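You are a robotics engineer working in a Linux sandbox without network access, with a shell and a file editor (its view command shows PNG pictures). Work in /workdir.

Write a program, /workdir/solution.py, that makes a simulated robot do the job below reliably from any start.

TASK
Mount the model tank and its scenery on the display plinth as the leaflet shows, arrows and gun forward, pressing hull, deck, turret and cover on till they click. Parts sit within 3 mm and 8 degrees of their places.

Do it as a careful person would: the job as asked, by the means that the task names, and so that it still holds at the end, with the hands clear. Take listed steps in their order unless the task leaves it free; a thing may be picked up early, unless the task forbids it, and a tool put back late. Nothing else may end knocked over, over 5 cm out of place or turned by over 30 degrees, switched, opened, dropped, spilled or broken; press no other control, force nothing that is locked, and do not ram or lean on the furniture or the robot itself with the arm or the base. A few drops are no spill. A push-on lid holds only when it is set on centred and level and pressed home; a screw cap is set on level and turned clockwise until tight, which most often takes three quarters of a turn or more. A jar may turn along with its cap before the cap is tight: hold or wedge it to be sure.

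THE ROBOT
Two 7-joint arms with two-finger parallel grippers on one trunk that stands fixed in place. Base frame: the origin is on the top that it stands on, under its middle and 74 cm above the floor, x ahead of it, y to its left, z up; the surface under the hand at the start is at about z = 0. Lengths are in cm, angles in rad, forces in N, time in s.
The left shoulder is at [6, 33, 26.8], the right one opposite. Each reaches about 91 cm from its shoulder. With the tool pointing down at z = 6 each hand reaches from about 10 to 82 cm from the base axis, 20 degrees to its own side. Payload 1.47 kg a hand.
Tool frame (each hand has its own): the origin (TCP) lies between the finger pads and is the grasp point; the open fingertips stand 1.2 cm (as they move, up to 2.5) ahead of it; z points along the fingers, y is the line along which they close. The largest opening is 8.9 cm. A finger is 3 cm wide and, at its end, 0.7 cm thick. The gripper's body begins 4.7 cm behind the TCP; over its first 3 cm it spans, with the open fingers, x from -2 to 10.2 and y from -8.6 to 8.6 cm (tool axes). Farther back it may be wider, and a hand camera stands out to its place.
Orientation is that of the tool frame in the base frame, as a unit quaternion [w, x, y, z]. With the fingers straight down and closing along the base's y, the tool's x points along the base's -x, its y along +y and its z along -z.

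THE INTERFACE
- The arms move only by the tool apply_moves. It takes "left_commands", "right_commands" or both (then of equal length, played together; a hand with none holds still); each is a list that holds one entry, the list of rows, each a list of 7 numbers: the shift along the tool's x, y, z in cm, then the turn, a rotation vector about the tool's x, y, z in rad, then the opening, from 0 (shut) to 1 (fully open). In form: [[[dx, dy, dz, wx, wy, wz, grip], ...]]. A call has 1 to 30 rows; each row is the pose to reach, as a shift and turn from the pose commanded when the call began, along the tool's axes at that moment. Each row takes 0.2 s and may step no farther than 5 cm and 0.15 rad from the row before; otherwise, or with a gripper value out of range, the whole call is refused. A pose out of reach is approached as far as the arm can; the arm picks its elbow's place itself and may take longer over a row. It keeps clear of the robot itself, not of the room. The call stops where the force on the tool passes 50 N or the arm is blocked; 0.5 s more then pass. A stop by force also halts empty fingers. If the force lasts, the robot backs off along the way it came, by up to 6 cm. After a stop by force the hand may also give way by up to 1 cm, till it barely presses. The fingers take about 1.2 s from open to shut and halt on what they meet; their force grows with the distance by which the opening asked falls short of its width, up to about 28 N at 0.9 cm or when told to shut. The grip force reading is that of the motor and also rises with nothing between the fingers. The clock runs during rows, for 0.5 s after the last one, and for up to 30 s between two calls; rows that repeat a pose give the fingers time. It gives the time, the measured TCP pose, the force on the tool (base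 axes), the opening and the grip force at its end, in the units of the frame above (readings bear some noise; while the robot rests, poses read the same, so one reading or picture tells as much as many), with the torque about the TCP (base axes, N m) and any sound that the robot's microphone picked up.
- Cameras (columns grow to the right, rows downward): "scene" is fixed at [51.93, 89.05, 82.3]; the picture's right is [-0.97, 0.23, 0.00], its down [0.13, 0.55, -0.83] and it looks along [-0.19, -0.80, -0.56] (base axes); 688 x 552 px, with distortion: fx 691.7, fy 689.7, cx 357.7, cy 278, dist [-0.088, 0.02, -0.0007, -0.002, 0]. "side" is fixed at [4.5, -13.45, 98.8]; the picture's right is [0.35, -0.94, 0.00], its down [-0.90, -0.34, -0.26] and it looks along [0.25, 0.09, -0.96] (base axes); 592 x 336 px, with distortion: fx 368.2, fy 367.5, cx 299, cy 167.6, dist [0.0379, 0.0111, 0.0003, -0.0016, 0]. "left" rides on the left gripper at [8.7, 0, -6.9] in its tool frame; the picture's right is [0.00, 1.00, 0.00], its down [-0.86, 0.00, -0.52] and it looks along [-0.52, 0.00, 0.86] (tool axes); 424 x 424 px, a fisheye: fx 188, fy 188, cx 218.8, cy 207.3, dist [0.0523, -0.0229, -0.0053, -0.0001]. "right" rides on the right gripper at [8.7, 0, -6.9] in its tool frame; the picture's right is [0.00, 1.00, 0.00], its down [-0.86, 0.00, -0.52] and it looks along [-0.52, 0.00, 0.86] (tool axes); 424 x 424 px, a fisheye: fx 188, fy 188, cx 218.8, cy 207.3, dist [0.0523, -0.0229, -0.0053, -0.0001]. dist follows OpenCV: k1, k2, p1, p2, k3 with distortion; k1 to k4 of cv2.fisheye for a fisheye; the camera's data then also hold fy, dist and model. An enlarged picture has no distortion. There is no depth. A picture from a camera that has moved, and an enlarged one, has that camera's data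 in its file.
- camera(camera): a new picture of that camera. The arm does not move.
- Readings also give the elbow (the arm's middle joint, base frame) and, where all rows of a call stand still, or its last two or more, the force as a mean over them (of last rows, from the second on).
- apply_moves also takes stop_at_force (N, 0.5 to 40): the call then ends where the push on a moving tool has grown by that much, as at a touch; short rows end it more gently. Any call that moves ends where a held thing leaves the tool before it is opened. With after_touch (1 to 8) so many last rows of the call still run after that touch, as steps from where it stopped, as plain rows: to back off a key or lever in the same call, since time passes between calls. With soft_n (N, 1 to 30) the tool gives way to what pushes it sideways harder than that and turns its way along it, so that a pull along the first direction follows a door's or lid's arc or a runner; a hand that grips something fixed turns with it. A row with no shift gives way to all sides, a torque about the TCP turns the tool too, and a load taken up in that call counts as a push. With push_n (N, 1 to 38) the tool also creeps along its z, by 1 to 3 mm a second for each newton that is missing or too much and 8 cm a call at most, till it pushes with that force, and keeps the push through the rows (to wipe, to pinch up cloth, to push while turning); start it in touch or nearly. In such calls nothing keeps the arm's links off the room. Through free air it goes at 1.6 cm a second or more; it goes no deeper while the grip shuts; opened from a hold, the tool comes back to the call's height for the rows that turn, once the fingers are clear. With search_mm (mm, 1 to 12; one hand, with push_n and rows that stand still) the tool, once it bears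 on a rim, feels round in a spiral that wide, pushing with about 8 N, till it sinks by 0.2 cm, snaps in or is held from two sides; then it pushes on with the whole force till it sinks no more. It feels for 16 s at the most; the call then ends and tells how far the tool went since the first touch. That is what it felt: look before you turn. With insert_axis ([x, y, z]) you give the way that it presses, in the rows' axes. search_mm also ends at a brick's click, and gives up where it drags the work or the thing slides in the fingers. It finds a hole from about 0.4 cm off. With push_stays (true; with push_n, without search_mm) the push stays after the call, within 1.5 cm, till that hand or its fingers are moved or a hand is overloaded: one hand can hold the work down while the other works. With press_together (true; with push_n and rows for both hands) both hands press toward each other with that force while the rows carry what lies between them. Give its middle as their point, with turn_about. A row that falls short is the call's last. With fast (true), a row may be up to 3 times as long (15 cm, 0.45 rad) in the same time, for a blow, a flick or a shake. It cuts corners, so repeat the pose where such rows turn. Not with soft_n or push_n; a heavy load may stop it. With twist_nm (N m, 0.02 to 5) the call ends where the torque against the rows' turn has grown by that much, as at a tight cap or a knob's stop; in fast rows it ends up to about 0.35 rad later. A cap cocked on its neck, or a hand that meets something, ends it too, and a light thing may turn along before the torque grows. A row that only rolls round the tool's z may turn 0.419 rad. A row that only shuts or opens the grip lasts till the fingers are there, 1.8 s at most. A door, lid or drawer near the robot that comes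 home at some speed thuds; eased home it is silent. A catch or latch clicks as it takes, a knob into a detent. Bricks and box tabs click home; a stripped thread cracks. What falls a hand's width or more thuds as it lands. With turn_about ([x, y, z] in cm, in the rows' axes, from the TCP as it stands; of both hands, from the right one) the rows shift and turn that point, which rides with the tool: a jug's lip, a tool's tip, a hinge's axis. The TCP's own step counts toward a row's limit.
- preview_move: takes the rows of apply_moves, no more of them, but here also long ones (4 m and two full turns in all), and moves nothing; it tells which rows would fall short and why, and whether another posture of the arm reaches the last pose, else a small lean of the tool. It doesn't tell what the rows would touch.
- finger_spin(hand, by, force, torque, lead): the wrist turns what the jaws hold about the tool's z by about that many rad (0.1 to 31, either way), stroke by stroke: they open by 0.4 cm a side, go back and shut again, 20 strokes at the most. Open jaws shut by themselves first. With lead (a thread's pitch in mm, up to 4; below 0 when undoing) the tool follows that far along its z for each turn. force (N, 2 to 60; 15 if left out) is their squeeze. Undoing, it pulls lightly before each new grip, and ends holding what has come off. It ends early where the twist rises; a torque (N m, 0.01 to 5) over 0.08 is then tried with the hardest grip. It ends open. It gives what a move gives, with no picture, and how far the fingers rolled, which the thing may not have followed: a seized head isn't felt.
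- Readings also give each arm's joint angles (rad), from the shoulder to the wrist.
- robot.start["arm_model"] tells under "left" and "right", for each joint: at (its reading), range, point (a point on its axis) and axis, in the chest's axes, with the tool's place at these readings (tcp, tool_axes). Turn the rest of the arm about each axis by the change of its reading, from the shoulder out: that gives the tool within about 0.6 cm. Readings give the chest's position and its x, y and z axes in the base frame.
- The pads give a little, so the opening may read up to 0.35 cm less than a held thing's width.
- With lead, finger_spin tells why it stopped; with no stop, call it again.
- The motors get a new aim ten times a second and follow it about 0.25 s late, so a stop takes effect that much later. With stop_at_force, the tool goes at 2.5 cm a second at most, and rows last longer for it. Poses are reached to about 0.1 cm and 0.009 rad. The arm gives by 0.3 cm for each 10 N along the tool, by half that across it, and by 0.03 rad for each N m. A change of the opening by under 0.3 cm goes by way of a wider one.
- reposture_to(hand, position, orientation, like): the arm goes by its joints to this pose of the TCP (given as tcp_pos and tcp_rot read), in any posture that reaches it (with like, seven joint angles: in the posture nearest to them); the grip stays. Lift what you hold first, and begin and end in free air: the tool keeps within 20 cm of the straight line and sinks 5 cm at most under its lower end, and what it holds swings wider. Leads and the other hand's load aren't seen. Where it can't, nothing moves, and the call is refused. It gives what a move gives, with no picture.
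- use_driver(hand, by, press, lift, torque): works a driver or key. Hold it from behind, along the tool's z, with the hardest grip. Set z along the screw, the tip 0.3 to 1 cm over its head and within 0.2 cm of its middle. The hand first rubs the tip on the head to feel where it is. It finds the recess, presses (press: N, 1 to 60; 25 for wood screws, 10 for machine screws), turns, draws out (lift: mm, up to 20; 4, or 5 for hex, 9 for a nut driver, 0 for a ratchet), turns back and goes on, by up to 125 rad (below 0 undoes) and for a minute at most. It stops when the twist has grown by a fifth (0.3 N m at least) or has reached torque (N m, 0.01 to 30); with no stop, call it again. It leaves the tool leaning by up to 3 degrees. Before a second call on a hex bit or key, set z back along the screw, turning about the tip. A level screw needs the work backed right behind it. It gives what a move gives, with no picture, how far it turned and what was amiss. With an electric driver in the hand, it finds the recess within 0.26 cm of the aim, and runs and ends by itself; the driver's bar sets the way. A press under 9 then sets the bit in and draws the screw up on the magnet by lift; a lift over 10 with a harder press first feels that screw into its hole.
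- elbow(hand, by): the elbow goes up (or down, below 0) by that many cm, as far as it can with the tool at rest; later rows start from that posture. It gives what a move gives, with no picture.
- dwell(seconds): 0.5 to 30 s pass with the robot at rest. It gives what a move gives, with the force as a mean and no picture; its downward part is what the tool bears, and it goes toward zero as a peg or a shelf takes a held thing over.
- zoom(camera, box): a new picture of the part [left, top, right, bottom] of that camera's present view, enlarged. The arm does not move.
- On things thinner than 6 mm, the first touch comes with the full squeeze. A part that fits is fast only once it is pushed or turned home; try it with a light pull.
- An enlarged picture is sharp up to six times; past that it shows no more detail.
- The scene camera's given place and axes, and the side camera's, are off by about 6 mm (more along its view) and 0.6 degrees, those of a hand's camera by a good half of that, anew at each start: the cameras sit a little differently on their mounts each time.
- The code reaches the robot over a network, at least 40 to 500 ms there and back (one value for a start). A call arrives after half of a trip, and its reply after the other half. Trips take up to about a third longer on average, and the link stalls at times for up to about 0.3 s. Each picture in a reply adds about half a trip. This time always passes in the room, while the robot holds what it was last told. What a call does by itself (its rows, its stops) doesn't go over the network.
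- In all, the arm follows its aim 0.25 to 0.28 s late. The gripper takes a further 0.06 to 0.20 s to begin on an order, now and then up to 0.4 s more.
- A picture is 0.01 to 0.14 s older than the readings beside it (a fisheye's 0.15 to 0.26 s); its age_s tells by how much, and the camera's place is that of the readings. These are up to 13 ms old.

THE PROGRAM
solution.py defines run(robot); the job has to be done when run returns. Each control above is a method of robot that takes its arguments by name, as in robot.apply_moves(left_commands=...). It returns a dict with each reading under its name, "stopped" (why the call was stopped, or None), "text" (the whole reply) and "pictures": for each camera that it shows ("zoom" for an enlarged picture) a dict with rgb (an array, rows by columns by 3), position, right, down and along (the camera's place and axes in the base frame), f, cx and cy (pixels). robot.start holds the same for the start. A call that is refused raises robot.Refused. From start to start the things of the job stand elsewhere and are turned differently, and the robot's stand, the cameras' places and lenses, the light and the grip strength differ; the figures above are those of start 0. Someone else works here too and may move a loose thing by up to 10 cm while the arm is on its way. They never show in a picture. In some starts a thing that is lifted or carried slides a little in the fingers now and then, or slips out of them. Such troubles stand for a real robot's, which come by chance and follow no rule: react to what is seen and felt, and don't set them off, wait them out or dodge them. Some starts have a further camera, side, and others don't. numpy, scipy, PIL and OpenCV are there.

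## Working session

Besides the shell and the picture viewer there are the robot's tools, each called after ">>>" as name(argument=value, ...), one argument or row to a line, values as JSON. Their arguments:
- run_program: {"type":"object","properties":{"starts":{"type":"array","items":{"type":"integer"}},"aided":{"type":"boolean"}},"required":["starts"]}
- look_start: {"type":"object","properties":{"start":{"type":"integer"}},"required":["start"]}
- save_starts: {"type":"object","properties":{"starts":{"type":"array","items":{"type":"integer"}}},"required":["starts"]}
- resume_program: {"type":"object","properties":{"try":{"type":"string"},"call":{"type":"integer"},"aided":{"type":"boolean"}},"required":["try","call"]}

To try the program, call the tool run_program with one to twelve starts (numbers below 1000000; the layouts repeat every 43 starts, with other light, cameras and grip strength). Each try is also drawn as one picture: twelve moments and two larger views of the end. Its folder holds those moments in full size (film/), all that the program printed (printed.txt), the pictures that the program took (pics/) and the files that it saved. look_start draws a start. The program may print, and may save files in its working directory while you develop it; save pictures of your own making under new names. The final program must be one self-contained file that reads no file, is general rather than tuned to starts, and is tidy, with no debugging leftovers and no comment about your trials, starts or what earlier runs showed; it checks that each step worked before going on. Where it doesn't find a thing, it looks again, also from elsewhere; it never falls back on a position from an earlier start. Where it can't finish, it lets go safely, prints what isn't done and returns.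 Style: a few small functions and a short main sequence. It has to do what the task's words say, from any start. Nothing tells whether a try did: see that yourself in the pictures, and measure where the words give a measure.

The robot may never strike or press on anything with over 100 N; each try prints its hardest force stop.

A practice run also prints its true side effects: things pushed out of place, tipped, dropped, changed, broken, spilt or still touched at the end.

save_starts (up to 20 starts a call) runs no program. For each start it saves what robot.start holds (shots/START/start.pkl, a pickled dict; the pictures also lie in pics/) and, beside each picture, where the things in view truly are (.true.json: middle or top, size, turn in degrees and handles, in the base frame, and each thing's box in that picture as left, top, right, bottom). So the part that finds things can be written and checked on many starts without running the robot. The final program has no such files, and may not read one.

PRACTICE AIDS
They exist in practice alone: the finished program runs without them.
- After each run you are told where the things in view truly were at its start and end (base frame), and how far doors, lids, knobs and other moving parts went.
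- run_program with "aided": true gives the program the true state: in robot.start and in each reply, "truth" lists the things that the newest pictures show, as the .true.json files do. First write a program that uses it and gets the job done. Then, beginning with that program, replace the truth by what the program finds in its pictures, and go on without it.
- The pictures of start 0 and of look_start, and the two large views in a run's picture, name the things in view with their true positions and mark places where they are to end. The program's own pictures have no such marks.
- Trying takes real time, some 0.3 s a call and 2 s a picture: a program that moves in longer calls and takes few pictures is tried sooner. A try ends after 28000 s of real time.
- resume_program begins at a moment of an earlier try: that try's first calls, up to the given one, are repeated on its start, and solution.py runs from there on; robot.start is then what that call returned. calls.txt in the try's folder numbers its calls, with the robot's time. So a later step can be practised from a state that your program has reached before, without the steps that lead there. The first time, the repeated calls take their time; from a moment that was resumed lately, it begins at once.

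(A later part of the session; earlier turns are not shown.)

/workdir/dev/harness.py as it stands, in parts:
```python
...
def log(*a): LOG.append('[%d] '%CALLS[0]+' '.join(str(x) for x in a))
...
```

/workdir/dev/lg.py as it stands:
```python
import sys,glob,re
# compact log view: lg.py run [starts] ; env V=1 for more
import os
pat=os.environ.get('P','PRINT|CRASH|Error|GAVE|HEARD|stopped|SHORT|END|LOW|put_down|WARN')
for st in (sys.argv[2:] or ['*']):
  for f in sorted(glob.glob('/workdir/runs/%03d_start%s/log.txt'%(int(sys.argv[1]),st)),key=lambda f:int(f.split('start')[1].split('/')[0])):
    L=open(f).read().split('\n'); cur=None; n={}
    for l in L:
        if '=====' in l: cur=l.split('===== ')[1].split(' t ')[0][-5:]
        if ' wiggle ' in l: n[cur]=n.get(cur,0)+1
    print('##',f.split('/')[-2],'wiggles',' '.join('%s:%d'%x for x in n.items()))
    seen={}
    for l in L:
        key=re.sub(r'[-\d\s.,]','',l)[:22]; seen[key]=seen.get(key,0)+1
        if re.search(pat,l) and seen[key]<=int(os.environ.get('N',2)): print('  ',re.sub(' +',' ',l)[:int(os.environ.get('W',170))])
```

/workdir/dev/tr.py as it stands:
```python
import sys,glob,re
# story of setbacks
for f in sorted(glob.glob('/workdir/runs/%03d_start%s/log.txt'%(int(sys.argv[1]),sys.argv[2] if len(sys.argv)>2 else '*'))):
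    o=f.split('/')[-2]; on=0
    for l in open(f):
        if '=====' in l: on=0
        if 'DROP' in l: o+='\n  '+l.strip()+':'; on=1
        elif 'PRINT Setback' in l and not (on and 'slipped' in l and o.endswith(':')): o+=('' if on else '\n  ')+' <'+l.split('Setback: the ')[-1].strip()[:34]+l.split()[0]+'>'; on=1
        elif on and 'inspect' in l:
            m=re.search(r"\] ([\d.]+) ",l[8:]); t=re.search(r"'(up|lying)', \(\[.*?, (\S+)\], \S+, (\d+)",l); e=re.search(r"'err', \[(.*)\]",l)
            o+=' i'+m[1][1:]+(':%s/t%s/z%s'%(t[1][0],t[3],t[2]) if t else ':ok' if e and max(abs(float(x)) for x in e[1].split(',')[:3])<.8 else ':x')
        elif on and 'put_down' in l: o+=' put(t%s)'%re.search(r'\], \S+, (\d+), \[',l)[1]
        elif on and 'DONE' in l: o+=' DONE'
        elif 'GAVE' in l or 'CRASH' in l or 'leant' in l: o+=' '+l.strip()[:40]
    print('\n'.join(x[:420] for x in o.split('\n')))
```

>>> run_program(
  starts=[4,9,1,5,6,11,16,30,18,20,22,23],
  aided=true,
)

```text
start 4: the program ran to its end; ended at 896 s after 433 calls; force stops 0; side effects: none; picture: runs/045_start4/film.png
truly, at the start (base frame, cm): display plinth middle [28.6, -8.7, 1.2], turned -86.0 degrees; miniature brick wall middle [25.2, 6.1, 1.2], turned -27.0 degrees; name plate middle [38.8, -9.0, 1.0], turned -17.0 degrees; miniature fir tree middle [20.9, -13.0, 2.1], turned 27.0 degrees; miniature oil drums middle [37.9, 1.6, 0.9], turned 146.0 degrees; tracked lower hull middle [19.3, -23.6, 0.9], turned 176.0 degrees; model deck middle [32.6, -26.7, 0.5], turned 171.0 degrees; model turret middle [46.2, -12.5, 0.7], turned 91.0 degrees; clear display cover middle [43.1, 19.9, 2.9], turned 5.0 degrees; toy tank carton middle [67.0, 29.1, 15.0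], turned -92.0 degrees; display case leaflet middle [64.4, -6.5, 13.3], turned -90.0 degrees; toy tank carton middle [67.0, 29.5, 5.0], turned -89.0 degrees; commander figure middle [45.0, 46.0, 1.7], turned -90.0 degrees; turret roof middle [36.6, 45.1, 0.8], turned -84.0 degrees; toy turret middle [27.0, 45.1, 1.0], turned -95.0 degrees
truly, at the end (base frame, cm): display plinth middle [28.6, -8.9, 1.2], turned -86.0 degrees; miniature brick wall middle [25.2, 6.1, 1.2], turned -27.0 degrees; name plate middle [38.8, -9.0, 1.0], turned -17.0 degrees; miniature fir tree middle [20.9, -13.0, 2.1], turned 27.0 degrees; miniature oil drums middle [37.9, 1.6, 0.9], turned 146.0 degrees; tracked lower hull middle [28.7, -9.7, 2.7], turned -86.0 degrees; model deck middle [28.7, -9.7, 3.8], turned -86.0 degrees; model turret middle [28.5, -6.6, 4.6], turned -86.0 degrees; clear display cover middle [43.1, 19.9, 2.9], turned 5.0 degrees; toy tank carton middle [67.0, 29.1, 15.0], turned -92.0 degrees; commander figure middle [45.0, 46.0, 1.7], turned -90.0 degrees
Setback: the hull was no longer there.
All parts are mounted.

start 9: the program ran to its end; ended at 783 s after 382 calls; force stops 0; side effects: none; picture: runs/045_start9/film.png
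truly, at the start (base frame, cm): display plinth middle [17.6, -6.8, 1.2], turned -2.0 degrees; miniature brick wall middle [35.1, 1.1, 1.2], turned 36.0 degrees; name plate middle [23.3, -16.9, 1.0], turned -103.0 degrees; miniature fir tree middle [27.2, 3.1, 2.1], turned 71.0 degrees; miniature oil drums middle [29.7, -13.8, 0.9], turned -156.0 degrees; tracked lower hull middle [28.5, -27.2, 0.9], turned -77.0 degrees; model deck middle [45.6, -7.4, 0.5], turned 166.0 degrees; model turret middle [44.7, -26.4, 0.7], turned 84.0 degrees; clear display cover middle [28.9, 12.4, 2.9], turned 167.0 degrees; display case leaflet middle [64.2, -8.3, 13.3], turned -92.0 degrees; toy tank carton middle [67.0, 29.1, 15.0], turned -92.0 degrees; toy tank carton middle [67.0, 29.5, 5.0], turned -89.0 degrees
truly, at the end (base frame, cm): display plinth middle [17.6, -7.0, 1.2], turned -2.0 degrees; miniature brick wall middle [35.1, 1.1, 1.2], turned 36.0 degrees; name plate middle [23.3, -16.9, 1.0], turned -102.0 degrees; miniature fir tree middle [27.2, 3.1, 2.1], turned 71.0 degrees; miniature oil drums middle [29.7, -13.8, 0.9], turned -156.0 degrees; tracked lower hull middle [18.4, -7.0, 2.7], turned -2.0 degrees; model deck middle [18.4, -7.0, 3.8], turned -2.0 degrees; model turret middle [15.4, -6.9, 4.6], turned -2.0 degrees; clear display cover middle [28.9, 12.4, 2.9], turned 167.0 degrees; toy tank carton middle [67.0, 29.1, 15.0], turned -92.0 degrees; commander figure middle [45.0, 46.0, 1.7], turned -90.0 degrees
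Setback: the right arm fell short.
All parts are mounted.

start 1: the program ran to its end; ended at 1121 s after 590 calls; force stops 0; side effects: none; picture: runs/045_start1/film.png
truly, at the start (base frame, cm): display plinth middle [15.2, -11.3, 1.2], turned 155.0 degrees; miniature brick wall middle [42.4, -27.4, 1.2], turned -60.0 degrees; name plate middle [46.4, -36.4, 1.0], turned -130.0 degrees; miniature fir tree middle [29.2, -8.9, 2.1], turned 65.0 degrees; miniature oil drums middle [30.8, -1.8, 0.9], turned 91.0 degrees; tracked lower hull middle [24.6, -32.4, 0.9], turned 32.0 degrees; model deck middle [37.1, -25.6, 0.5], turned 87.0 degrees; model turret middle [42.8, -13.0, 0.7], turned -113.0 degrees; clear display cover middle [29.2, 21.3, 2.9], turned 143.0 degrees; display case leaflet middle [62.4, -10.9, 13.3], turned -92.0 degrees; toy tank carton middle [67.0, 29.1, 15.0], turned -92.0 degrees
truly, at the end (base frame, cm): display plinth middle [15.3, -11.4, 1.2], turned 155.0 degrees; miniature brick wall middle [21.1, -15.9, 2.5], turned -25.0 degrees; name plate middle [22.3, -12.7, 2.3], turned 155.0 degrees; miniature fir tree middle [7.5, -9.1, 3.4], turned 64.0 degrees; miniature oil drums middle [8.6, -6.8, 2.2], turned -25.0 degrees; tracked lower hull middle [14.6, -11.0, 2.7], turned 155.0 degrees; model deck middle [14.6, -11.0, 3.8], turned 155.0 degrees; model turret middle [17.4, -12.3, 4.6], turned 155.0 degrees; clear display cover middle [15.3, -11.4, 3.9], turned 155.0 degrees; toy tank carton middle [67.0, 29.1, 15.0], turned -92.0 degrees; commander figure middle [45.0, 46.0, 1.7], turned -90.0 degrees
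Setback: the wall slipped out of the fingers.
Setback: the fingers met something on their way down to the wall.
Setback: the drums slipped out of the fingers.
Setback: the tree slipped out of the fingers.
Setback: the turret slipped out of the fingers.
All parts are mounted.

start 5: the program ran to its end; ended at 1256 s after 636 calls; force stops 0; side effects: none; picture: runs/045_start5/film.png
truly, at the start (base frame, cm): display plinth middle [30.7, -9.5, 1.2], turned 40.0 degrees; miniature brick wall middle [39.8, 3.3, 1.2], turned 38.0 degrees; name plate middle [27.6, -28.7, 1.0], turned 94.0 degrees; miniature fir tree middle [46.4, -20.8, 2.1], turned 124.0 degrees; miniature oil drums middle [48.3, 9.1, 0.9], turned 47.0 degrees; tracked lower hull middle [20.5, -25.5, 0.9], turned -75.0 degrees; model deck middle [36.5, -27.7, 0.5], turned -76.0 degrees; model turret middle [47.0, -32.3, 0.7], turned -109.0 degrees; clear display cover middle [27.1, 22.0, 2.9], turned 40.0 degrees; toy tank carton middle [67.0, 29.1, 15.0], turned -92.0 degrees; display case leaflet middle [64.0, -12.9, 13.3], turned -92.0 degrees; toy tank carton middle [67.0, 29.5, 5.0], turned -89.0 degrees; commander figure middle [45.0, 46.0, 1.7], turned -90.0 degrees; turret roof middle [36.5, 45.1, 0.8], turned -84.0 degrees
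truly, at the end (base frame, cm): display plinth middle [30.5, -10.3, 1.2], turned 41.0 degrees; miniature brick wall middle [24.0, -13.7, 2.5], turned -139.0 degrees; name plate middle [26.5, -16.2, 2.3], turned 41.0 degrees; miniature fir tree middle [35.9, -4.1, 3.4], turned 121.0 degrees; miniature oil drums middle [37.5, -6.1, 2.2], turned 41.0 degrees; tracked lower hull middle [31.2, -9.8, 2.7], turned 41.0 degrees; model deck middle [31.2, -9.8, 3.8], turned 41.0 degrees; model turret middle [28.8, -11.8, 4.6], turned 41.0 degrees; clear display cover middle [30.5, -10.3, 3.9], turned 41.0 degrees; toy tank carton middle [67.0, 29.1, 15.0], turned -92.0 degrees; commander figure middle [45.0, 46.0, 1.7], turned -90.0 degrees
Setback: the wall slipped out of the fingers.
Setback: the name plate did not turn up in any view.
Setback: the name plate did not turn up in any view.
Setback: the name plate slipped out of the fingers.
Setback: the drums slipped out of the fingers.
Setback: the deck slipped out of the fingers.
All parts are mounted.

start 6: the program ran to its end; ended at 1651 s after 813 calls; force stops 0; side effects: dc turret on the floor; picture: runs/045_start6/film.png
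truly, at the start (base frame, cm): display plinth middle [21.7, -1.9, 1.2], turned 173.0 degrees; miniature brick wall middle [31.1, 6.9, 1.2], turned 12.0 degrees; name plate middle [34.7, -5.8, 1.0], turned -84.0 degrees; miniature fir tree middle [37.1, 10.4, 2.1], turned 75.0 degrees; miniature oil drums middle [45.1, -36.5, 0.9], turned 86.0 degrees; tracked lower hull middle [37.7, -15.6, 0.9], turned 173.0 degrees; model deck middle [37.2, -31.9, 0.5], turned -99.0 degrees; model turret middle [6.6, -13.6, 0.7], turned -20.0 degrees; clear display cover middle [31.0, 19.8, 2.9], turned -174.0 degrees; display case leaflet middle [63.2, -9.6, 13.3], turned -90.0 degrees; toy tank carton middle [67.0, 29.1, 15.0], turned -92.0 degrees; toy tank carton middle [67.0, 29.5, 5.0], turned -89.0 degrees
truly, at the end (base frame, cm): display plinth middle [21.9, -1.9, 1.2], turned 172.0 degrees; miniature brick wall middle [28.8, -4.5, 2.5], turned -8.0 degrees; name plate middle [28.9, -1.1, 2.3], turned 172.0 degrees; miniature fir tree middle [13.7, -2.1, 3.4], turned -28.0 degrees; miniature oil drums middle [14.1, 0.5, 2.2], turned -8.0 degrees; tracked lower hull middle [21.1, -1.8, 2.7], turned 172.0 degrees; model deck middle [21.1, -1.8, 3.8], turned 173.0 degrees; model turret middle [-91.1, -59.5, -73.3], turned -46.0 degrees; clear display cover middle [31.0, 19.8, 2.9], turned -174.0 degrees
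Setback: the drums slipped out of the fingers.
Setback: the tree slipped out of the fingers.
Setback: the right arm was stopped on its way.
Setback: the right arm fell short.
Setback: the deck slipped out of the fingers.
Setback: the turret was no longer there.
Setback: the turret did not turn up in any view.
Setback: the turret did not turn up in any view.
Setback: the turret did not turn up in any view.
Setback: the turret did not turn up in any view.
Setback: the turret did not turn up in any view.
Setback: the turret did not turn up in any view.
Setback: the turret did not turn up in any view.
Setback: the turret did not turn up in any view.
Setback: the turret did not turn up in any view.
Setback: the turret did not turn up in any view.
Setback: the turret did not turn up in any view.
Setback: the turret did not turn up in any view.
Setback: the turret did not turn up in any view.
Not mounted: turret, cover.

start 11: the program ran to its end; ended at 852 s after 426 calls; force stops 0; side effects: none; picture: runs/045_start11/film.png
truly, at the start (base frame, cm): display plinth middle [21.3, -3.7, 1.2], turned 149.0 degrees; miniature brick wall middle [35.3, -36.5, 1.2], turned 142.0 degrees; name plate middle [27.7, 8.4, 1.0], turned 42.0 degrees; miniature fir tree middle [36.4, 6.2, 2.1], turned 152.0 degrees; miniature oil drums middle [36.5, -10.7, 0.9], turned 45.0 degrees; tracked lower hull middle [26.9, -26.3, 0.9], turned 175.0 degrees; model deck middle [45.7, -14.7, 0.5], turned -126.0 degrees; model turret middle [47.4, -32.0, 0.7], turned 108.0 degrees; clear display cover middle [36.6, 17.5, 2.9], turned -166.0 degrees; toy tank carton middle [67.0, 29.1, 15.0], turned -92.0 degrees; display case leaflet middle [62.8, -7.1, 13.3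], turned -90.0 degrees; toy tank carton middle [67.0, 29.5, 5.0], turned -89.0 degrees; commander figure middle [45.0, 46.0, 1.7], turned -90.0 degrees; turret roof middle [36.6, 45.1, 0.8], turned -84.0 degrees; toy turret middle [27.0, 45.1, 1.0], turned -95.0 degrees
truly, at the end (base frame, cm): display plinth middle [21.3, -3.7, 1.2], turned 148.0 degrees; miniature brick wall middle [26.5, -8.9, 2.5], turned 148.0 degrees; name plate middle [28.1, -5.8, 2.3], turned -32.0 degrees; miniature fir tree middle [13.7, -0.6, 3.4], turned 171.0 degrees; miniature oil drums middle [15.1, 1.6, 2.2], turned 148.0 degrees; tracked lower hull middle [20.6, -3.3, 2.7], turned 148.0 degrees; model deck middle [20.6, -3.3, 3.8], turned 148.0 degrees; model turret middle [23.2, -4.9, 4.6], turned 148.0 degrees; clear display cover middle [21.3, -3.7, 3.9], turned -32.0 degrees; toy tank carton middle [67.0, 29.1, 15.0], turned -92.0 degrees; commander figure middle [45.0, 46.0, 1.7], turned -90.0 degrees
Setback: the wall slipped out of the fingers.
Setback: the hull slipped out of the fingers.
Setback: the deck slipped out of the fingers.
Setback: the cover slipped out of the fingers.
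All parts are mounted.

start 16: the program ran to its end; ended at 1281 s after 727 calls; force stops 0; side effects: none; picture: runs/045_start16/film.png
truly, at the start (base frame, cm): display plinth middle [17.9, -11.0, 1.2], turned 171.0 degrees; miniature brick wall middle [34.8, -10.9, 1.2], turned -150.0 degrees; name plate middle [42.1, -10.7, 1.0], turned -64.0 degrees; miniature fir tree middle [31.7, -16.4, 2.1], turned 48.0 degrees; miniature oil drums middle [33.7, -21.8, 0.9], turned 113.0 degrees; tracked lower hull middle [22.3, -23.5, 0.9], turned -58.0 degrees; model deck middle [34.8, -29.5, 0.5], turned 170.0 degrees; model turret middle [45.6, -30.2, 0.7], turned -71.0 degrees; clear display cover middle [26.6, 10.5, 2.9], turned 52.0 degrees; display case leaflet middle [62.5, -7.0, 13.3], turned -91.0 degrees; toy tank carton middle [67.0, 29.1, 15.0], turned -92.0 degrees
truly, at the end (base frame, cm): display plinth middle [18.2, -11.2, 1.2], turned 170.0 degrees; miniature brick wall middle [25.0, -14.0, 2.5], turned 170.0 degrees; name plate middle [25.4, -10.5, 2.3], turned 170.0 degrees; miniature fir tree middle [10.0, -11.1, 3.4], turned 71.0 degrees; miniature oil drums middle [10.5, -8.5, 2.2], turned -10.0 degrees; tracked lower hull middle [17.4, -11.0, 2.7], turned 171.0 degrees; model deck middle [17.4, -11.0, 3.8], turned 170.0 degrees; model turret middle [20.4, -11.5, 4.6], turned 170.0 degrees; clear display cover middle [18.2, -11.2, 3.9], turned 171.0 degrees; toy tank carton middle [67.0, 29.1, 15.0], turned -92.0 degrees
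Setback: the wall slipped out of the fingers.
Setback: the right arm fell short.
Setback: the hull slipped out of the fingers.
Setback: the deck slipped out of the fingers.
Setback: the turret slipped out of the fingers.
Setback: the fingers did not close on the turret.
Setback: the fingers did not close on the turret.
Setback: the fingers met something on their way down to the turret.
Setback: the fingers met something on their way down to the turret.
Setback: the fingers met something on their way down to the turret.
Setback: the turret slipped out of the fingers.
Setback: the turret slipped out of the fingers.
All parts are mounted.

start 30: the program ran to its end; ended at 946 s after 437 calls; force stops 0; side effects: none; picture: runs/045_start30/film.png
truly, at the start (base frame, cm): display plinth middle [12.8, -16.0, 1.2], turned -93.0 degrees; miniature brick wall middle [33.4, -25.5, 1.2], turned -61.0 degrees; name plate middle [41.8, -33.4, 1.0], turned -149.0 degrees; miniature fir tree middle [19.6, -17.0, 2.1], turned 144.0 degrees; miniature oil drums middle [46.5, -25.3, 0.9], turned -42.0 degrees; tracked lower hull middle [27.4, -37.7, 0.9], turned -10.0 degrees; model deck middle [16.1, -35.3, 0.5], turned -99.0 degrees; model turret middle [26.7, -45.1, 0.7], turned 4.0 degrees; clear display cover middle [32.3, 13.9, 2.9], turned -145.0 degrees; display case leaflet middle [59.3, -17.9, 13.3], turned -91.0 degrees; toy tank carton middle [62.0, 19.1, 15.0], turned -92.0 degrees; toy tank carton middle [62.0, 19.5, 5.0], turned -89.0 degrees
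truly, at the end (base frame, cm): display plinth middle [12.9, -16.0, 1.2], turned -93.0 degrees; miniature brick wall middle [15.0, -8.9, 2.5], turned 87.0 degrees; name plate middle [11.6, -9.0, 2.3], turned -93.0 degrees; miniature fir tree middle [13.7, -24.1, 3.4], turned 117.0 degrees; miniature oil drums middle [11.2, -23.9, 2.2], turned -94.0 degrees; tracked lower hull middle [12.9, -16.8, 2.7], turned -94.0 degrees; model deck middle [12.9, -16.8, 3.8], turned -93.0 degrees; model turret middle [13.0, -13.7, 4.6], turned -93.0 degrees; clear display cover middle [12.9, -16.0, 3.9], turned -93.0 degrees; toy tank leaflet middle [58.9, 55.5, 13.3], turned -90.0 degrees
Setback: the tree did not go into its seat.
Setback: the deck was no longer there.
All parts are mounted.

start 18: the program ran to its end; ended at 528 s after 272 calls; force stops 0; side effects: none; picture: runs/045_start18/film.png
truly, at the start (base frame, cm): display plinth middle [29.2, -6.4, 1.2], turned 167.0 degrees; miniature brick wall middle [42.7, -17.8, 1.2], turned 88.0 degrees; name plate middle [41.7, -27.7, 1.0], turned -136.0 degrees; miniature fir tree middle [45.8, -1.7, 2.1], turned -38.0 degrees; miniature oil drums middle [41.2, -40.5, 0.9], turned -6.0 degrees; tracked lower hull middle [20.5, -30.1, 0.9], turned -14.0 degrees; model deck middle [22.9, -20.7, 0.5], turned 146.0 degrees; model turret middle [35.1, -36.0, 0.7], turned -101.0 degrees; clear display cover middle [28.0, 9.9, 2.9], turned -35.0 degrees; display case leaflet middle [63.6, -14.0, 13.3], turned -91.0 degrees; toy tank carton middle [67.0, 24.1, 15.0], turned -92.0 degrees; toy tank carton middle [67.0, 24.5, 5.0], turned -89.0 degrees
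truly, at the end (base frame, cm): display plinth middle [29.4, -6.5, 1.2], turned 167.0 degrees; miniature brick wall middle [36.0, -9.8, 2.5], turned -13.0 degrees; name plate middle [36.6, -6.4, 2.3], turned 167.0 degrees; miniature fir tree middle [21.2, -5.9, 3.4], turned -136.0 degrees; miniature oil drums middle [21.9, -3.4, 2.2], turned -13.0 degrees; tracked lower hull middle [28.6, -6.3, 2.7], turned 166.0 degrees; model deck middle [28.6, -6.4, 3.8], turned 167.0 degrees; model turret middle [31.6, -7.1, 4.6], turned 166.0 degrees; clear display cover middle [29.4, -6.5, 3.9], turned 167.0 degrees; toy tank leaflet middle [63.9, 60.5, 13.3], turned -90.0 degrees
All parts are mounted.

start 20: the program ran to its end; ended at 510 s after 266 calls; force stops 0; side effects: none; picture: runs/045_start20/film.png
truly, at the start (base frame, cm): display plinth middle [24.4, -7.6, 1.2], turned -92.0 degrees; miniature brick wall middle [42.6, -20.4, 1.2], turned 130.0 degrees; name plate middle [37.7, -21.2, 1.0], turned 60.0 degrees; miniature fir tree middle [27.3, -30.2, 2.1], turned -105.0 degrees; miniature oil drums middle [49.2, -20.9, 0.9], turned -122.0 degrees; tracked lower hull middle [16.0, -21.0, 0.9], turned -101.0 degrees; model deck middle [39.2, -8.1, 0.5], turned 117.0 degrees; model turret middle [52.9, -33.8, 0.7], turned 168.0 degrees; clear display cover middle [39.8, 8.9, 2.9], turned 124.0 degrees; display case leaflet middle [62.3, -7.0, 13.3], turned -89.0 degrees; toy tank carton middle [67.0, 29.1, 15.0], turned -92.0 degrees
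truly, at the end (base frame, cm): display plinth middle [24.4, -7.4, 1.2], turned -91.0 degrees; miniature brick wall middle [26.3, -0.3, 2.5], turned -92.0 degrees; name plate middle [22.9, -0.4, 2.3], turned 89.0 degrees; miniature fir tree middle [25.5, -15.5, 3.4], turned -93.0 degrees; miniature oil drums middle [23.0, -15.3, 2.2], turned -91.0 degrees; tracked lower hull middle [24.4, -8.2, 2.7], turned -91.0 degrees; model deck middle [24.4, -8.2, 3.8], turned -91.0 degrees; model turret middle [24.5, -5.1, 4.6], turned -92.0 degrees; clear display cover middle [24.4, -7.4, 3.9], turned 88.0 degrees; toy tank carton middle [67.0, 29.1, 15.0], turned -92.0 degrees; commander figure middle [45.0, 46.0, 1.7], turned -90.0 degrees
All parts are mounted.

start 22: the program ran to its end; ended at 707 s after 333 calls; force stops 0; side effects: none; picture: runs/045_start22/film.png
truly, at the start (base frame, cm): display plinth middle [27.4, -3.2, 1.2], turned -86.0 degrees; miniature brick wall middle [44.0, -7.1, 1.2], turned 146.0 degrees; name plate middle [19.6, -7.1, 1.0], turned 21.0 degrees; miniature fir tree middle [48.2, 17.4, 2.1], turned 171.0 degrees; miniature oil drums middle [42.3, -22.5, 0.9], turned 78.0 degrees; tracked lower hull middle [18.3, -26.1, 0.9], turned 76.0 degrees; model deck middle [30.1, -31.2, 0.5], turned 54.0 degrees; model turret middle [47.2, -32.2, 0.7], turned 119.0 degrees; clear display cover middle [29.8, 23.0, 2.9], turned 116.0 degrees; display case leaflet middle [64.6, -7.4, 13.3], turned -91.0 degrees; toy tank carton middle [67.0, 29.1, 15.0], turned -92.0 degrees; toy tank carton middle [67.0, 29.5, 5.0], turned -89.0 degrees
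truly, at the end (base frame, cm): display plinth middle [27.7, -3.4, 1.2], turned -85.0 degrees; miniature brick wall middle [28.8, 3.9, 2.5], turned 95.0 degrees; name plate middle [25.3, 3.3, 2.3], turned 95.0 degrees; miniature fir tree middle [29.7, -11.4, 3.4], turned 154.0 degrees; miniature oil drums middle [27.1, -11.5, 2.2], turned 95.0 degrees; tracked lower hull middle [27.8, -4.2, 2.7], turned -85.0 degrees; model deck middle [27.8, -4.2, 3.8], turned -85.0 degrees; model turret middle [27.5, -1.2, 4.6], turned -85.0 degrees; clear display cover middle [27.7, -3.4, 3.9], turned -85.0 degrees; toy tank carton middle [67.0, 29.1, 15.0], turned -92.0 degrees; commander figure middle [45.0, 46.0, 1.7], turned -90.0 degrees
Setback: the cover was no longer there.
All parts are mounted.

start 23: the program ran to its end; ended at 646 s after 346 calls; force stops 0; side effects: none; picture: runs/045_start23/film.png
truly, at the start (base frame, cm): display plinth middle [20.8, -3.7, 1.2], turned 91.0 degrees; miniature brick wall middle [45.7, -15.1, 1.2], turned 144.0 degrees; name plate middle [32.3, -11.4, 1.0], turned -171.0 degrees; miniature fir tree middle [42.2, -3.6, 2.1], turned -149.0 degrees; miniature oil drums middle [13.0, -9.6, 0.9], turned 67.0 degrees; tracked lower hull middle [25.7, -30.2, 0.9], turned 101.0 degrees; model deck middle [34.4, -19.9, 0.5], turned 2.0 degrees; model turret middle [38.8, -29.9, 0.7], turned -25.0 degrees; clear display cover middle [25.8, 18.1, 2.9], turned 150.0 degrees; display case leaflet middle [63.9, -12.5, 13.3], turned -90.0 degrees; toy tank carton middle [67.0, 24.1, 15.0], turned -92.0 degrees; toy tank carton middle [67.0, 24.5, 5.0], turned -89.0 degrees; turret roof middle [36.5, 40.1,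 0.8], turned -84.0 degrees; commander figure middle [45.0, 41.0, 1.7], turned -90.0 degrees
truly, at the end (base frame, cm): display plinth middle [20.9, -3.0, 1.2], turned 91.0 degrees; miniature brick wall middle [19.3, -10.3, 2.5], turned 91.0 degrees; name plate middle [22.7, -9.9, 2.3], turned -89.0 degrees; miniature fir tree middle [19.5, 5.1, 3.4], turned 65.0 degrees; miniature oil drums middle [22.1, 5.0, 2.2], turned 91.0 degrees; tracked lower hull middle [20.9, -2.2, 2.7], turned 91.0 degrees; model deck middle [20.9, -2.2, 3.8], turned 91.0 degrees; model turret middle [20.9, -5.3, 4.6], turned 91.0 degrees; clear display cover middle [20.9, -3.0, 3.9], turned 91.0 degrees; toy tank leaflet middle [63.9, 60.5, 13.3], turned -90.0 degrees
Setback: the wall slipped out of the fingers.
Setback: the cover slipped out of the fingers.
All parts are mounted.
```

```bash
cd /workdir/dev; python3 tr.py 45; P="CRASH|GAVE|END|WARN|HEARD" python3 lg.py 45
```

```text
045_start1
  [75] DROP wall 3: i.91:l/t95/z0.4 <fingers met something on their way[91]> i.91:l/t95/z0.4 put(t95) i.93:l/t95/z0.4 put(t0) i.93:ok DONE
  [226] DROP drums 3: i.94:ok DONE
  [279] DROP tree 2: i.93:l/t99/z0.8 put(t0) i.98:ok DONE
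  [427] DROP turret 6: i.93:l/t180/z0.7 put(t180) i.95:l/t180/z0.7 put(t0) i.94:ok DONE
045_start11
  [73] DROP wall 3: i.91:ok DONE
  [241] DROP hull 2: i.93:ok DONE
  [293] DROP deck 3: i.97:ok DONE
  [367] DROP cover 3: i.75:ok DONE
045_start16
  [74] DROP wall 2: i.92:l/t95/z0.4 put(t95) i.93:l/t95/z0.4 put(t0) i.90:ok DONE
   <right arm fell short.[237]> i.93:ok
  [267] DROP hull 3: i.93:ok DONE
   <deck slipped out of the fingers.[320]> i.96:ok DONE
  [385] DROP turret 2: i.75:u/t95/z1.7 i.70:u/t95/z1.7 i.51:u/t95/z1.7 i.75:u/t95/z1.7 i.55:u/t95/z1.7 i.58:u/t95/z1.7 i.28:u/t95/z1.7 <fingers did not close on the turre[443]> i.79:u/t95/z1.7 <fingers did not close on the turre[467]> i.93:l/t180/z0.7 <fingers met something on their way[487]> i.94:l/t180/z0.7 <fingers met something on their way[507]> i.93:l/t180/z0.7 <fingers met something on their way[528]> i.94:l/t
045_start18
045_start20
045_start22
   <cover was no longer there. 0.74[274]> i.80:ok DONE
045_start23
   <wall slipped out of the fingers.[76]> i.86:ok put(t0) i.91:ok DONE
   <cover slipped out of the fingers.[289]> i.77:ok DONE
045_start30
   <tree did not go into its seat.[187]> put(t0) i.98:ok DONE
   <deck was no longer there. 0.54[295]> i.95:ok i.96:ok DONE
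045_start4
   <hull was no longer there. 0.16[148]> i.92:ok DONE
045_start5
  [75] DROP wall 3: i.93:ok DONE
   <name plate did not turn up in any [160]> i.73:ok i.27:x i.66:ok i.58:x i.48:x i.60:x <name plate did not turn up in any [195]> i.95:ok
  [218] DROP name plate 4: i.69:ok i.18:x i.58:x i.44:x i.51:l/t0/z1.0 i.58:x i.43:l/t0/z1.0 i.59:ok DONE
  [305] DROP drums 2: i.95:l/t106/z0.7 put(t106) i.94:l/t106/z0.7 put(t0) i.93:ok DONE
  [457] DROP deck 5: i.97:u/t15/z0.8 DONE
## 045_start1 wiggles drums:1 tree:1
   [91] WARN guard [ 0.11 -0.22 0.25] 4 F [-0.2, 0.4, 0.5]
   [107] WARN guard [0.1 0.04 0.18] 3 F [0.4, -0.5, -0.6]
   [145] WARN elbow right [3.36, -3.9, 33.12] [35.94, -6.92, 3.08] [-1.325, -1.269, 2.105, 1.639, 0.246, 1.618, 2.19]
   [147] WARN elbow right [3.59, -4.15, 32.58] [36.06, -7.1, 2.59] [-1.328, -1.276, 2.108, 1.639, 0.253, 1.609, 2.19]
   [240] WARN in_seat name plate 0.48 ('off', [0.01, 0.02, 0.0, -0.0], 'tilt', 0)
   [293] WARN in_seat name plate 0.46 ('off', [0.1, 0.06, 0.0, -0.0], 'tilt', 0)
   [538] END real 939 cpu 88 pics 147
## 045_start4 wiggles hull:1
   [152] WARN elbow right [19.32, -59.51, 27.88] [28.05, -24.47, 24.83] [1.922, -1.669, -0.712, 2.562, -0.857, 2.056, 0.34]
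   [153] WARN elbow right [22.65, -57.63, 28.12] [27.07, -24.74, 27.09] [2.056, -1.674, -0.639, 2.494, -0.805, 2.171, 0.037]
   [214] WARN guard [-0.11 0.12 0.39] 3 F [-0.2, -0.7, 0.3]
   [407] END real 791 cpu 79 pics 109
## 045_start5 wiggles wall:1 plate:1 drums:1 hull:1 deck:4
   [364] WARN elbow right [8.27, -62.23, 24.35] [26.86, -39.54, 27.11] [1.567, -1.805, -0.565, 2.48, -0.805, 2.33, -0.476]
   [365] WARN elbow right [8.57, -62.5, 23.73] [27.0, -39.82, 26.96] [1.564, -1.812, -0.569, 2.478, -0.815, 2.335, -0.485]
   [597] WARN guard [ 0.19 -0.07 0.34] 3 F [-0.3, 0.1, 0.0]
   [610] END real 1044 cpu 128 pics 196
## 045_start6 wiggles wall:1 plate:1 drums:1 tree:1
   [146] WARN in_seat name plate 0.58 ('off', [-0.01, -0.08, 0.0, -0.0], 'tilt', 0)
   [199] WARN in_seat name plate 0.58 ('off', [-0.01, -0.08, 0.0, -0.0], 'tilt', 0)
   [218] right [ 0.21 -10.77 10.31] F [0.1, 0.1, 0.2] w 8.85 None HEARD thud 
   [224] WARN untangled right
   [789] GAVE UP turret ([-91.1, -59.5, -73.3], -46.0, 0, [-74.0, -72.5])
   [790] END real 1437 cpu 275 pics 313
## 045_start9 wiggles hull:1
   [66] WARN elbow right [-16.73, -14.86, 33.67] [28.08, -25.41, 8.6] [-0.497, -1.311, 1.726, 2.681, 0.555, 1.201, 1.689]
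   [67] WARN elbow right [-16.73, -14.86, 33.67] [28.08, -25.38, 8.51] [-0.499, -1.311, 1.73, 2.681, 0.557, 1.199, 1.689]
   [71] WARN untangled right
   [357] END real 730 cpu 62 pics 100
## 045_start11 wiggles wall:1 plate:1 drums:1 hull:1
   [255] WARN in_seat name plate 0.58 ('off', [0.04, 0.01, 0.0, -180.0], 'tilt', 0)
   [307] WARN in_seat name plate 0.59 ('off', [0.04, 0.01, 0.0, -180.0], 'tilt', 0)
   [408] END real 770 cpu 69 pics 127
## 045_start16 wiggles wall:1 drums:1 tree:1 hull:1 cover:1
   [242] WARN untangled right
   [252] WARN in_seat name plate 0.55 ('off', [-0.01, 0.07, 0.0, 1.0], 'tilt', 0)
   [276] WARN elbow right [0.44, -62.03, 31.95] [27.25, -37.39, 26.89] [1.267, -1.55, -0.648, 2.545, -0.737, 2.018, -0.696]
   [282] WARN in_seat name plate 0.54 ('off', [-0.01, 0.07, 0.0, 1.0], 'tilt', 0)
   [487] WARN guard [ 0.21 -0.08 0.07] 4 F [-0.2, 0.4, 0.8]
   [507] WARN guard [-0.08 0.03 0.11] 4 F [-0.1, 0.5, 0.6]
   [687] END real 1075 cpu 122 pics 225
## 045_start18 wiggles wall:1 plate:1 drums:1 tree:1 hull:1 cover:1
   [166] WARN elbow right [-1.15, -61.67, 28.99] [20.39, -30.14, 3.9] [-1.993, 1.504, 1.63, 2.936, -1.14, 1.663, 1.185]
   [168] WARN elbow right [-1.43, -62.07, 25.86] [20.19, -30.04, 3.45] [-1.991, 1.607, 1.588, 2.936, -1.197, 1.747, 1.22]
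   [257] END real 559 cpu 41 pics 69
## 045_start20 wiggles wall:1 plate:1 drums:1 tree:1
   [252] END real 552 cpu 41 pics 69
## 045_start22 wiggles wall:1 plate:1 drums:1 tree:1 hull:2 deck:1 cover:1
   [287] WARN in_seat name plate 0.22 ('off', [0.03, 0.09, 0.0, -180.0], 'tilt', 0)
   [318] END real 707 cpu 51 pics 96
## 045_start23 wiggles plate:1 drums:1 tree:1 hull:1 deck:1
   [329] END real 691 cpu 61 pics 90
## 045_start30 wiggles wall:1 plate:1 drums:1 tree:7 urret:1
   [128] WARN elbow right [26.12, -54.16, 32.53] [11.46, -23.73, 5.36] [2.159, -1.424, -1.278, 3.063, -1.061, 1.77, 0.578]
   [129] WARN elbow right [26.52, -53.87, 32.54] [11.15, -23.7, 5.61] [2.166, -1.426, -1.267, 3.061, -1.042, 1.77, 0.581]
   [406] END real 842 cpu 56 pics 106Traceback (most recent call last):
  File "/workdir/dev/tr.py", line 11, in <module>
    o+=' i'+m[1][1:]+(':%s/t%s/z%s'%(t[1][0],t[3],t[2]) if t else ':ok' if e and max(abs(float(x)) for x in e[1].split(',')[:3])<.8 else ':x')
            ~^^^
TypeError: 'NoneType' object is not subscriptable
```

```bash
cd /workdir/dev; awk -F'[][]' '$2>=180 && $2<=262' ../runs/045_start6/log.txt | cut -c1-230; grep -n "turret" ../runs/045_start6/log.txt | head -8 | cut -c1-200
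```

```text
[181] MOVED miniature fir tree [37.1, 10.4, 2.1] 75.0 -> [37.1, 10.3, 2.9] 75.0 0
[182] picked w 1.97 10.6 1.42
[185] DROP tree 7
[186] PRINT Setback: the tree slipped out of the fingers. 
[195] inspect tree [  2. -11.] 0.94  ([1.98, -11.0, 0.0, -10.0], 'lying', ([2.8, -11.2, 0.8], -90.0, 99, [-0.9, 2.5]))
[197] measure plinth 0.94 fit moved 0.08 ('err', [-0.05, -0.1, 0.0, 0.24])
[199] WARN in_seat name plate 0.58 ('off', [-0.01, -0.08, 0.0, -0.0], 'tilt', 0)
[201] choose 9 ('right', [4.15, -11.39, 2.56, 2.97, 1.12], [0.12, -10.68, 2.93, 2.97, -0.61], np.float64(7.2))
[203] measure tree 0.92 fit moved 0.14 ([1.84, -10.96, 0.0, -9.57], 'lying', ([2.8, -11.2, 0.8], -90.0, 99, [-0.9, 2.5]))
[206] measure tree 0.92 fit moved 0.20 ([1.86, -10.99, 0.0, -9.75], 'lying', ([2.8, -11.2, 0.8], -90.0, 99, [-0.9, 2.5]))
[208] MOVED model turret [6.6, -13.7, 0.7] -18.0 -> [6.9, -12.4, 0.9] -5.0 25
[210] MOVED miniature fir tree [2.8, -11.1, 0.8] -91.0 -> [2.9, -11.2, 1.5] -91.0 99
[210] MOVED model turret [6.9, -12.5, 0.9] -5.0 -> [6.9, -12.5, 1.6] -5.0 24
[211] MOVED model turret [6.9, -12.5, 1.6] -5.0 -> [7.0, -12.5, 8.2] -5.0 23
[211] picked w 2.05 9.4 1.5
[212] MOVED model turret [7.0, -12.5, 8.2] -5.0 -> [1.2, -11.6, 13.5] 145.0 102
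[212] SLID tree [ -0.     0.02  -0.02 -96.  ] hand tilt -0.61 z 10.3 tilt 3
[213] MOVED model turret [1.2, -11.6, 13.5] 145.0 -> [1.3, -11.5, 7.2] 148.0 101
[214] MOVED model turret [1.3, -11.5, 7.2] 148.0 -> [1.4, -11.5, 6.3] 147.0 102
[214]    touch 0.07 [0.3, -0.1, 1.6] 0 ('off', [10.28, 10.17, -1.3, 38.0], 'tilt', 3)
[215] MOVED model turret [1.4, -11.5, 6.3] 147.0 -> [0.9, -10.9, 5.0] 138.0 111
[216] MOVED miniature fir tree [2.1, -10.8, 2.1] -151.0 -> [2.1, -10.3, 2.1] -151.0 0
[216] MOVED model turret [0.9, -10.9, 5.0] 138.0 -> [1.2, -11.2, 11.2] 157.0 108
[216] put_down [  1.98 -11.     0.    80.     0.     0.  ] ([2.1, -10.3, 2.1], -151.0, 0, [0.0, 4.2])
[217] now ([2.1, -10.3, 2.1], -151.0, 0, [0.0, 4.2])
[218] MOVED model turret [1.2, -11.2, 11.1] 157.0 -> [-87.3, -56.6, -72.4] -31.0 14
[218]    right [  0.21 -10.77  10.31] F [0.1, 0.1, 0.2] w 8.85 None HEARD thud 
[219] MOVED model turret [-87.3, -56.6, -72.4] -31.0 -> [-91.1, -59.5, -73.3] -46.0 0
[219]    right [  0.21 -10.77  10.31] F [-0.4, 0.0, 0.0] w 8.85 stopped in row 1 (right hand): the arm was blocked (arm near the robot  
[219] PRINT Setback: the right arm was stopped on its way. 
[221]    right [  0.21 -10.78  11.21] F [-0.4, -0.7, -0.2] w 8.85 None  ['SHORT']
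[221] PRINT Setback: the right arm fell short. 
[223]    right [  0.2  -10.82  11.26] F [0.8, 0.6, -0.8] w 8.85 stopped in row 2 (right hand): the arm was blocked (arm near the robot  
[224] WARN untangled right
[230] inspect tree [  4. -10.] 0.98  ('err', [-0.08, 0.05, 0.0, 166.0])
[232] measure plinth 0.94 fit moved 0.02 ('err', [-0.07, -0.1, 0.0, 0.25])
[234] WARN in_seat name plate 0.58 ('off', [-0.01, -0.08, 0.0, -0.0], 'tilt', 0)
[236] choose 9 ('right', [2.2, -10.31, 3.46, -0.52, -0.21], [13.78, -2.21, 4.76, 1.44, -0.21], np.float64(6.8))
[238] measure tree 0.97 fit moved 0.06 ('err', [-0.03, 0.05, 0.0, 156.87])
[241] measure tree 0.92 fit moved 0.21 ('err', [-0.04, -0.04, 0.0, 155.48])
[245] MOVED miniature fir tree [2.1, -10.3, 2.1] -151.0 -> [2.2, -10.2, 2.9] -151.0 0
[246] picked w 1.96 12.3 1.41
[248] measure plinth 0.93 fit moved 0.05 ('err', [-0.03, -0.08, 0.0, 0.27])
[252]    touch 0.46 [-1.1, 0.4, 0.0] 0 ('off', [0.06, -0.46, 0.5, 159.0], 'tilt', 0)
[254]    touch 0.46 [0.2, 0.4, 0.8] 0 ('off', [0.02, -0.16, 0.5, 159.0], 'tilt', 0)
[255]    wiggle 18 -0.02 0
[256]    touch -0.01 [0.6, -0.4, 0.9] 0 ('off', [-0.01, 0.04, 0.0, 159.0], 'tilt', 0)
[259] now ([13.7, -2.2, 3.4], -29.0, 0, [1.3, 5.5])
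[260] DONE tree ('off', [-0.01, 0.04, 0.0, 159.0], 'tilt', 0)
[260] ===== hull t 516.0
5:[29] inspect turret [ 10. -14.] 0.91  ('err', [-0.0, 0.52, 0.0, 0.0])
76:[208] MOVED model turret [6.6, -13.7, 0.7] -18.0 -> [6.9, -12.4, 0.9] -5.0 25
78:[210] MOVED model turret [6.9, -12.5, 0.9] -5.0 -> [6.9, -12.5, 1.6] -5.0 24
79:[211] MOVED model turret [6.9, -12.5, 1.6] -5.0 -> [7.0, -12.5, 8.2] -5.0 23
81:[212] MOVED model turret [7.0, -12.5, 8.2] -5.0 -> [1.2, -11.6, 13.5] 145.0 102
83:[213] MOVED model turret [1.2, -11.6, 13.5] 145.0 -> [1.3, -11.5, 7.2] 148.0 101
84:[214] MOVED model turret [1.3, -11.5, 7.2] 148.0 -> [1.4, -11.5, 6.3] 147.0 102
86:[215] MOVED model turret [1.4, -11.5, 6.3] 147.0 -> [0.9, -10.9, 5.0] 138.0 111
```

```bash
cd /workdir/dev; cat > rg.sh <<'E'
#!/bin/bash
# rg.sh run start from to
awk -F'[][]' -v a=$3 -v b=$4 '$2>=a && $2<=b' /workdir/runs/$(printf %03d $1)_start$2/log.txt | grep -v " now " | sed 's/  */ /g; s/np.float64//' | cut -c1-${W:-170}
E
chmod +x rg.sh; ./rg.sh 45 1 84 112; echo; ./rg.sh 45 16 228 243; echo;  ./rg.sh 45 16 478 600 | grep -v "measure plinth\|in_seat"
```

```text
[86] inspect wall [ 45. -31.] 0.91 ([46.27, -31.79, 0.0, -15.0], 'lying', ([46.3, -32.0, 0.4], -108.0, 95, [-0.1, 1.0]))
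[86] choose 9 None
[87] choose 9 ('right', [46.27, -31.79, 2.93, -0.26, 0.38], [35.94, -9.02, 2.93, 1.57, 0.38], (5.2))
[89] measure wall 0.93 fit moved 0.02 ([46.19, -31.9, 0.0, -17.82], 'lying', ([46.3, -32.0, 0.4], -108.0, 95, [-0.1, 1.0]))
[91] WARN guard [ 0.11 -0.22 0.25] 4 F [-0.2, 0.4, 0.5]
[91] PRINT Setback: the fingers met something on their way down to the wall. 
[100] inspect wall [ 45. -31.] 0.91 ([46.26, -31.86, 0.0, -20.0], 'lying', ([46.3, -32.0, 0.4], -108.0, 95, [-0.1, 1.0]))
[100] choose 9 None
[101] choose 9 ('right', [46.26, -31.86, 2.55, -0.35, 0.0], [35.94, -9.02, 2.55, 1.57, 0.0], (6.0))
[103] measure wall 0.92 fit moved 0.02 ([46.2, -31.91, -0.0, -17.83], 'lying', ([46.3, -32.0, 0.4], -108.0, 95, [-0.1, 1.0]))
[106] measure wall 0.91 fit moved 0.04 ([46.22, -31.94, -0.0, -17.63], 'lying', ([46.3, -32.0, 0.4], -108.0, 95, [-0.1, 1.0]))
[107] WARN guard [0.1 0.04 0.18] 3 F [0.4, -0.5, -0.6]
[110] MOVED miniature brick wall [46.4, -32.0, 0.5] -108.0 -> [46.3, -32.0, 1.3] -108.0 95
[111] picked w 3.63 12.5 3.08

[228] touch -0.02 [0.9, -0.4, 0.5] 0 ('off', [0.09, 0.04, 0.0, -99.0], 'tilt', 0)
[232] DONE tree ('off', [0.09, 0.04, 0.0, -99.0], 'tilt', 0)
[232] ===== hull t 463.4
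[233] preview right right hand would fall short: row 7, 9, 10 (row 7: the arm would meet the robot's body; short by 3.1 cm and 0.105 rad; another posture of the arm reach
[233] preview right right hand would fall short: row 9, 10 (row 9: the arm would meet the robot's body; short by 5.1 cm and 0.0 rad; another posture of the arm reaches th
[233] preview right right hand would fall short: row 9 (row 9: the arm would meet the robot's body; short by 6.6 cm and 0.0 rad; another posture of the arm reaches the la
[233] choose 9 ('right', [22.38, -22.76, 3.24, -1.05, 0.21], [17.21, -11.04, 5.04, 2.98, 0.21], (2.2))
[235] measure hull 0.94 fit moved 0.10 ('err', [-0.06, -0.07, 0.0, 0.38])
[237] right [ 22.32 -23.43 6.44] F [0.4, -1.1, 0.1] w 5.64 None ['SHORT']
[237] PRINT Setback: the right arm fell short. 
[242] WARN untangled right

[482] choose 9 None
[482] choose 9 None
[483] choose 40 ('right', [39.88, -30.98, 3.53, 0.0, 0.21], [33.88, -30.98, 3.53, 0.0, 0.21], (3.5))
[485] measure turret 0.83 fit moved 0.30 ([38.85, -31.15, 0.0, -55.67], 'lying', ([37.4, -28.6, 0.7], -56.0, 180, [0.0, 1.5]))
[487] WARN guard [ 0.21 -0.08 0.07] 4 F [-0.2, 0.4, 0.8]
[487] PRINT Setback: the fingers met something on their way down to the turret. 
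[488] MOVED model turret [37.4, -28.6, 0.7] -56.0 -> [37.5, -28.2, 0.7] -56.0 180
[496] inspect turret [ 39. -31.] 0.94 ([39.0, -30.57, 0.0, -55.0], 'lying', ([37.4, -28.2, 0.7], -56.0, 180, [0.0, 1.5]))
[502] choose 9 None
[502] choose 9 None
[503] choose 40 ('right', [39.68, -29.89, 3.53, 0.79, 0.21], [33.68, -29.89, 3.53, 0.79, 0.21], (3.6))
[505] measure turret 0.84 fit moved 0.19 ([38.98, -30.75, 0.0, -55.5], 'lying', ([37.4, -28.2, 0.7], -56.0, 180, [0.0, 1.5]))
[507] WARN guard [-0.08 0.03 0.11] 4 F [-0.1, 0.5, 0.6]
[507] PRINT Setback: the fingers met something on their way down to the turret. 
[516] inspect turret [ 39. -30.] 0.93 ([38.92, -30.57, 0.0, -55.0], 'lying', ([37.4, -28.2, 0.7], -56.0, 180, [0.0, 1.5]))
[522] choose 9 None
[522] choose 9 None
[523] choose 40 ('right', [39.6, -31.25, 3.53, -0.79, 0.21], [33.6, -31.25, 3.53, -0.79, 0.21], (3.6))
[526] measure turret 0.85 fit moved 0.41 ([38.94, -30.53, 0.0, -59.28], 'lying', ([37.4, -28.2, 0.7], -56.0, 180, [0.0, 1.5]))
[528] WARN guard [-0.12 -0.1 0.06] 4 F [0.3, -0.2, 0.5]
[528] PRINT Setback: the fingers met something on their way down to the turret. 
[529] MOVED model turret [37.4, -28.1, 0.7] -56.0 -> [37.2, -28.3, 0.7] -56.0 180
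[538] inspect turret [ 38. -31.] 0.94 ([38.67, -30.7, 0.0, -55.0], 'lying', ([37.1, -28.4, 0.7], -56.0, 180, [0.0, 1.5]))
[544] choose 9 None
[544] choose 9 None
[545] choose 40 ('right', [38.67, -29.74, 3.53, 1.57, 0.21], [38.67, -23.74, 3.53, 1.57, 0.21], (3.7))
[547] measure turret 0.84 fit moved 0.38 ([38.65, -30.88, 0.0, -55.69], 'lying', ([37.1, -28.4, 0.7], -56.0, 180, [0.0, 1.5]))
[550] touch 0.87 [0.4, 0.6, 0.3] 1 ('off', [-24.34, 15.73, -3.9, 134.0], 'tilt', 180)
[551] MOVED model turret [37.1, -28.4, 0.7] -56.0 -> [37.5, -22.9, 0.7] -58.0 180
[552] DRAGGED [ 38.67 -24.7 1.2 -55. 0. 180. ] ([37.4, -22.8, 0.7], -58.0, 180, [0.0, 1.5])
[560] inspect turret [ 39. -25.] 0.93 ([38.92, -25.15, 0.0, -55.0], 'lying', ([37.4, -22.8, 0.7], -58.0, 180, [0.0, 1.5]))
[560] choose 9 None
[561] choose 9 ('right', [38.92, -25.15, 2.68, -0.96, 0.0], [35.09, -19.62, 2.68, 1.57, 0.0], (8.7))
[564] measure turret 0.93 fit moved 0.12 ([38.91, -25.21, 0.0, -56.76], 'lying', ([37.4, -22.8, 0.7], -58.0, 180, [0.0, 1.5]))
[567] measure turret 0.91 fit moved 0.08 ([38.87, -25.14, 0.0, -57.21], 'lying', ([37.4, -22.8, 0.7], -58.0, 180, [0.0, 1.5]))
[571] MOVED model turret [37.4, -22.9, 0.7] -57.0 -> [37.4, -22.8, 1.5] -57.0 180
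[572] picked w 3.5 17.6 2.95
[575] touch 0.01 [0.5, 0.5, 1.5] 1 ('off', [-18.78, 5.02, -3.9, -80.0], 'tilt', 180)
[577] put_down [ 35.09 -19.62 1.2 90. 0. 180. ] ([35.1, -22.2, 0.7], 90.0, 180, [0.0, 1.5])
[585] inspect turret [ 35. -19.] 0.94 ([35.0, -19.4, 0.0, 90.0], 'lying', ([35.1, -22.2, 0.7], 90.0, 180, [0.0, 1.5]))
[586] choose 9 ('right', [35.0, -21.24, 2.54, 1.57, 1.12], [35.0, -16.54, 3.22, 1.57, -0.84], (6.8))
[588] measure turret 0.91 fit moved 0.20 ([34.98, -19.43, 0.0, 90.99], 'lying', ([35.1, -22.2, 0.7], 90.0, 180, [0.0, 1.5]))
[591] measure turret 0.88 fit moved 0.18 ([35.14, -19.25, 0.0, 88.92], 'lying', ([35.1, -22.2, 0.7], 90.0, 180, [0.0, 1.5]))
[593] MOVED model turret [35.1, -22.2, 0.7] 90.0 -> [35.3, -22.2, 0.7] 90.0 180
[595] MOVED model turret [35.3, -22.2, 0.7] 90.0 -> [35.3, -22.2, 1.5] 90.0 180
[596] picked w 3.47 17.5 2.92
[597] right [ 35.17 -18.17 10.5 ] F [1.8, 0.0, -0.7] w 2.87 stopped in row 14 (right hand): the held thing left the tool; the comm 
[597] PRINT Setback: the turret slipped out of the fingers. 
```

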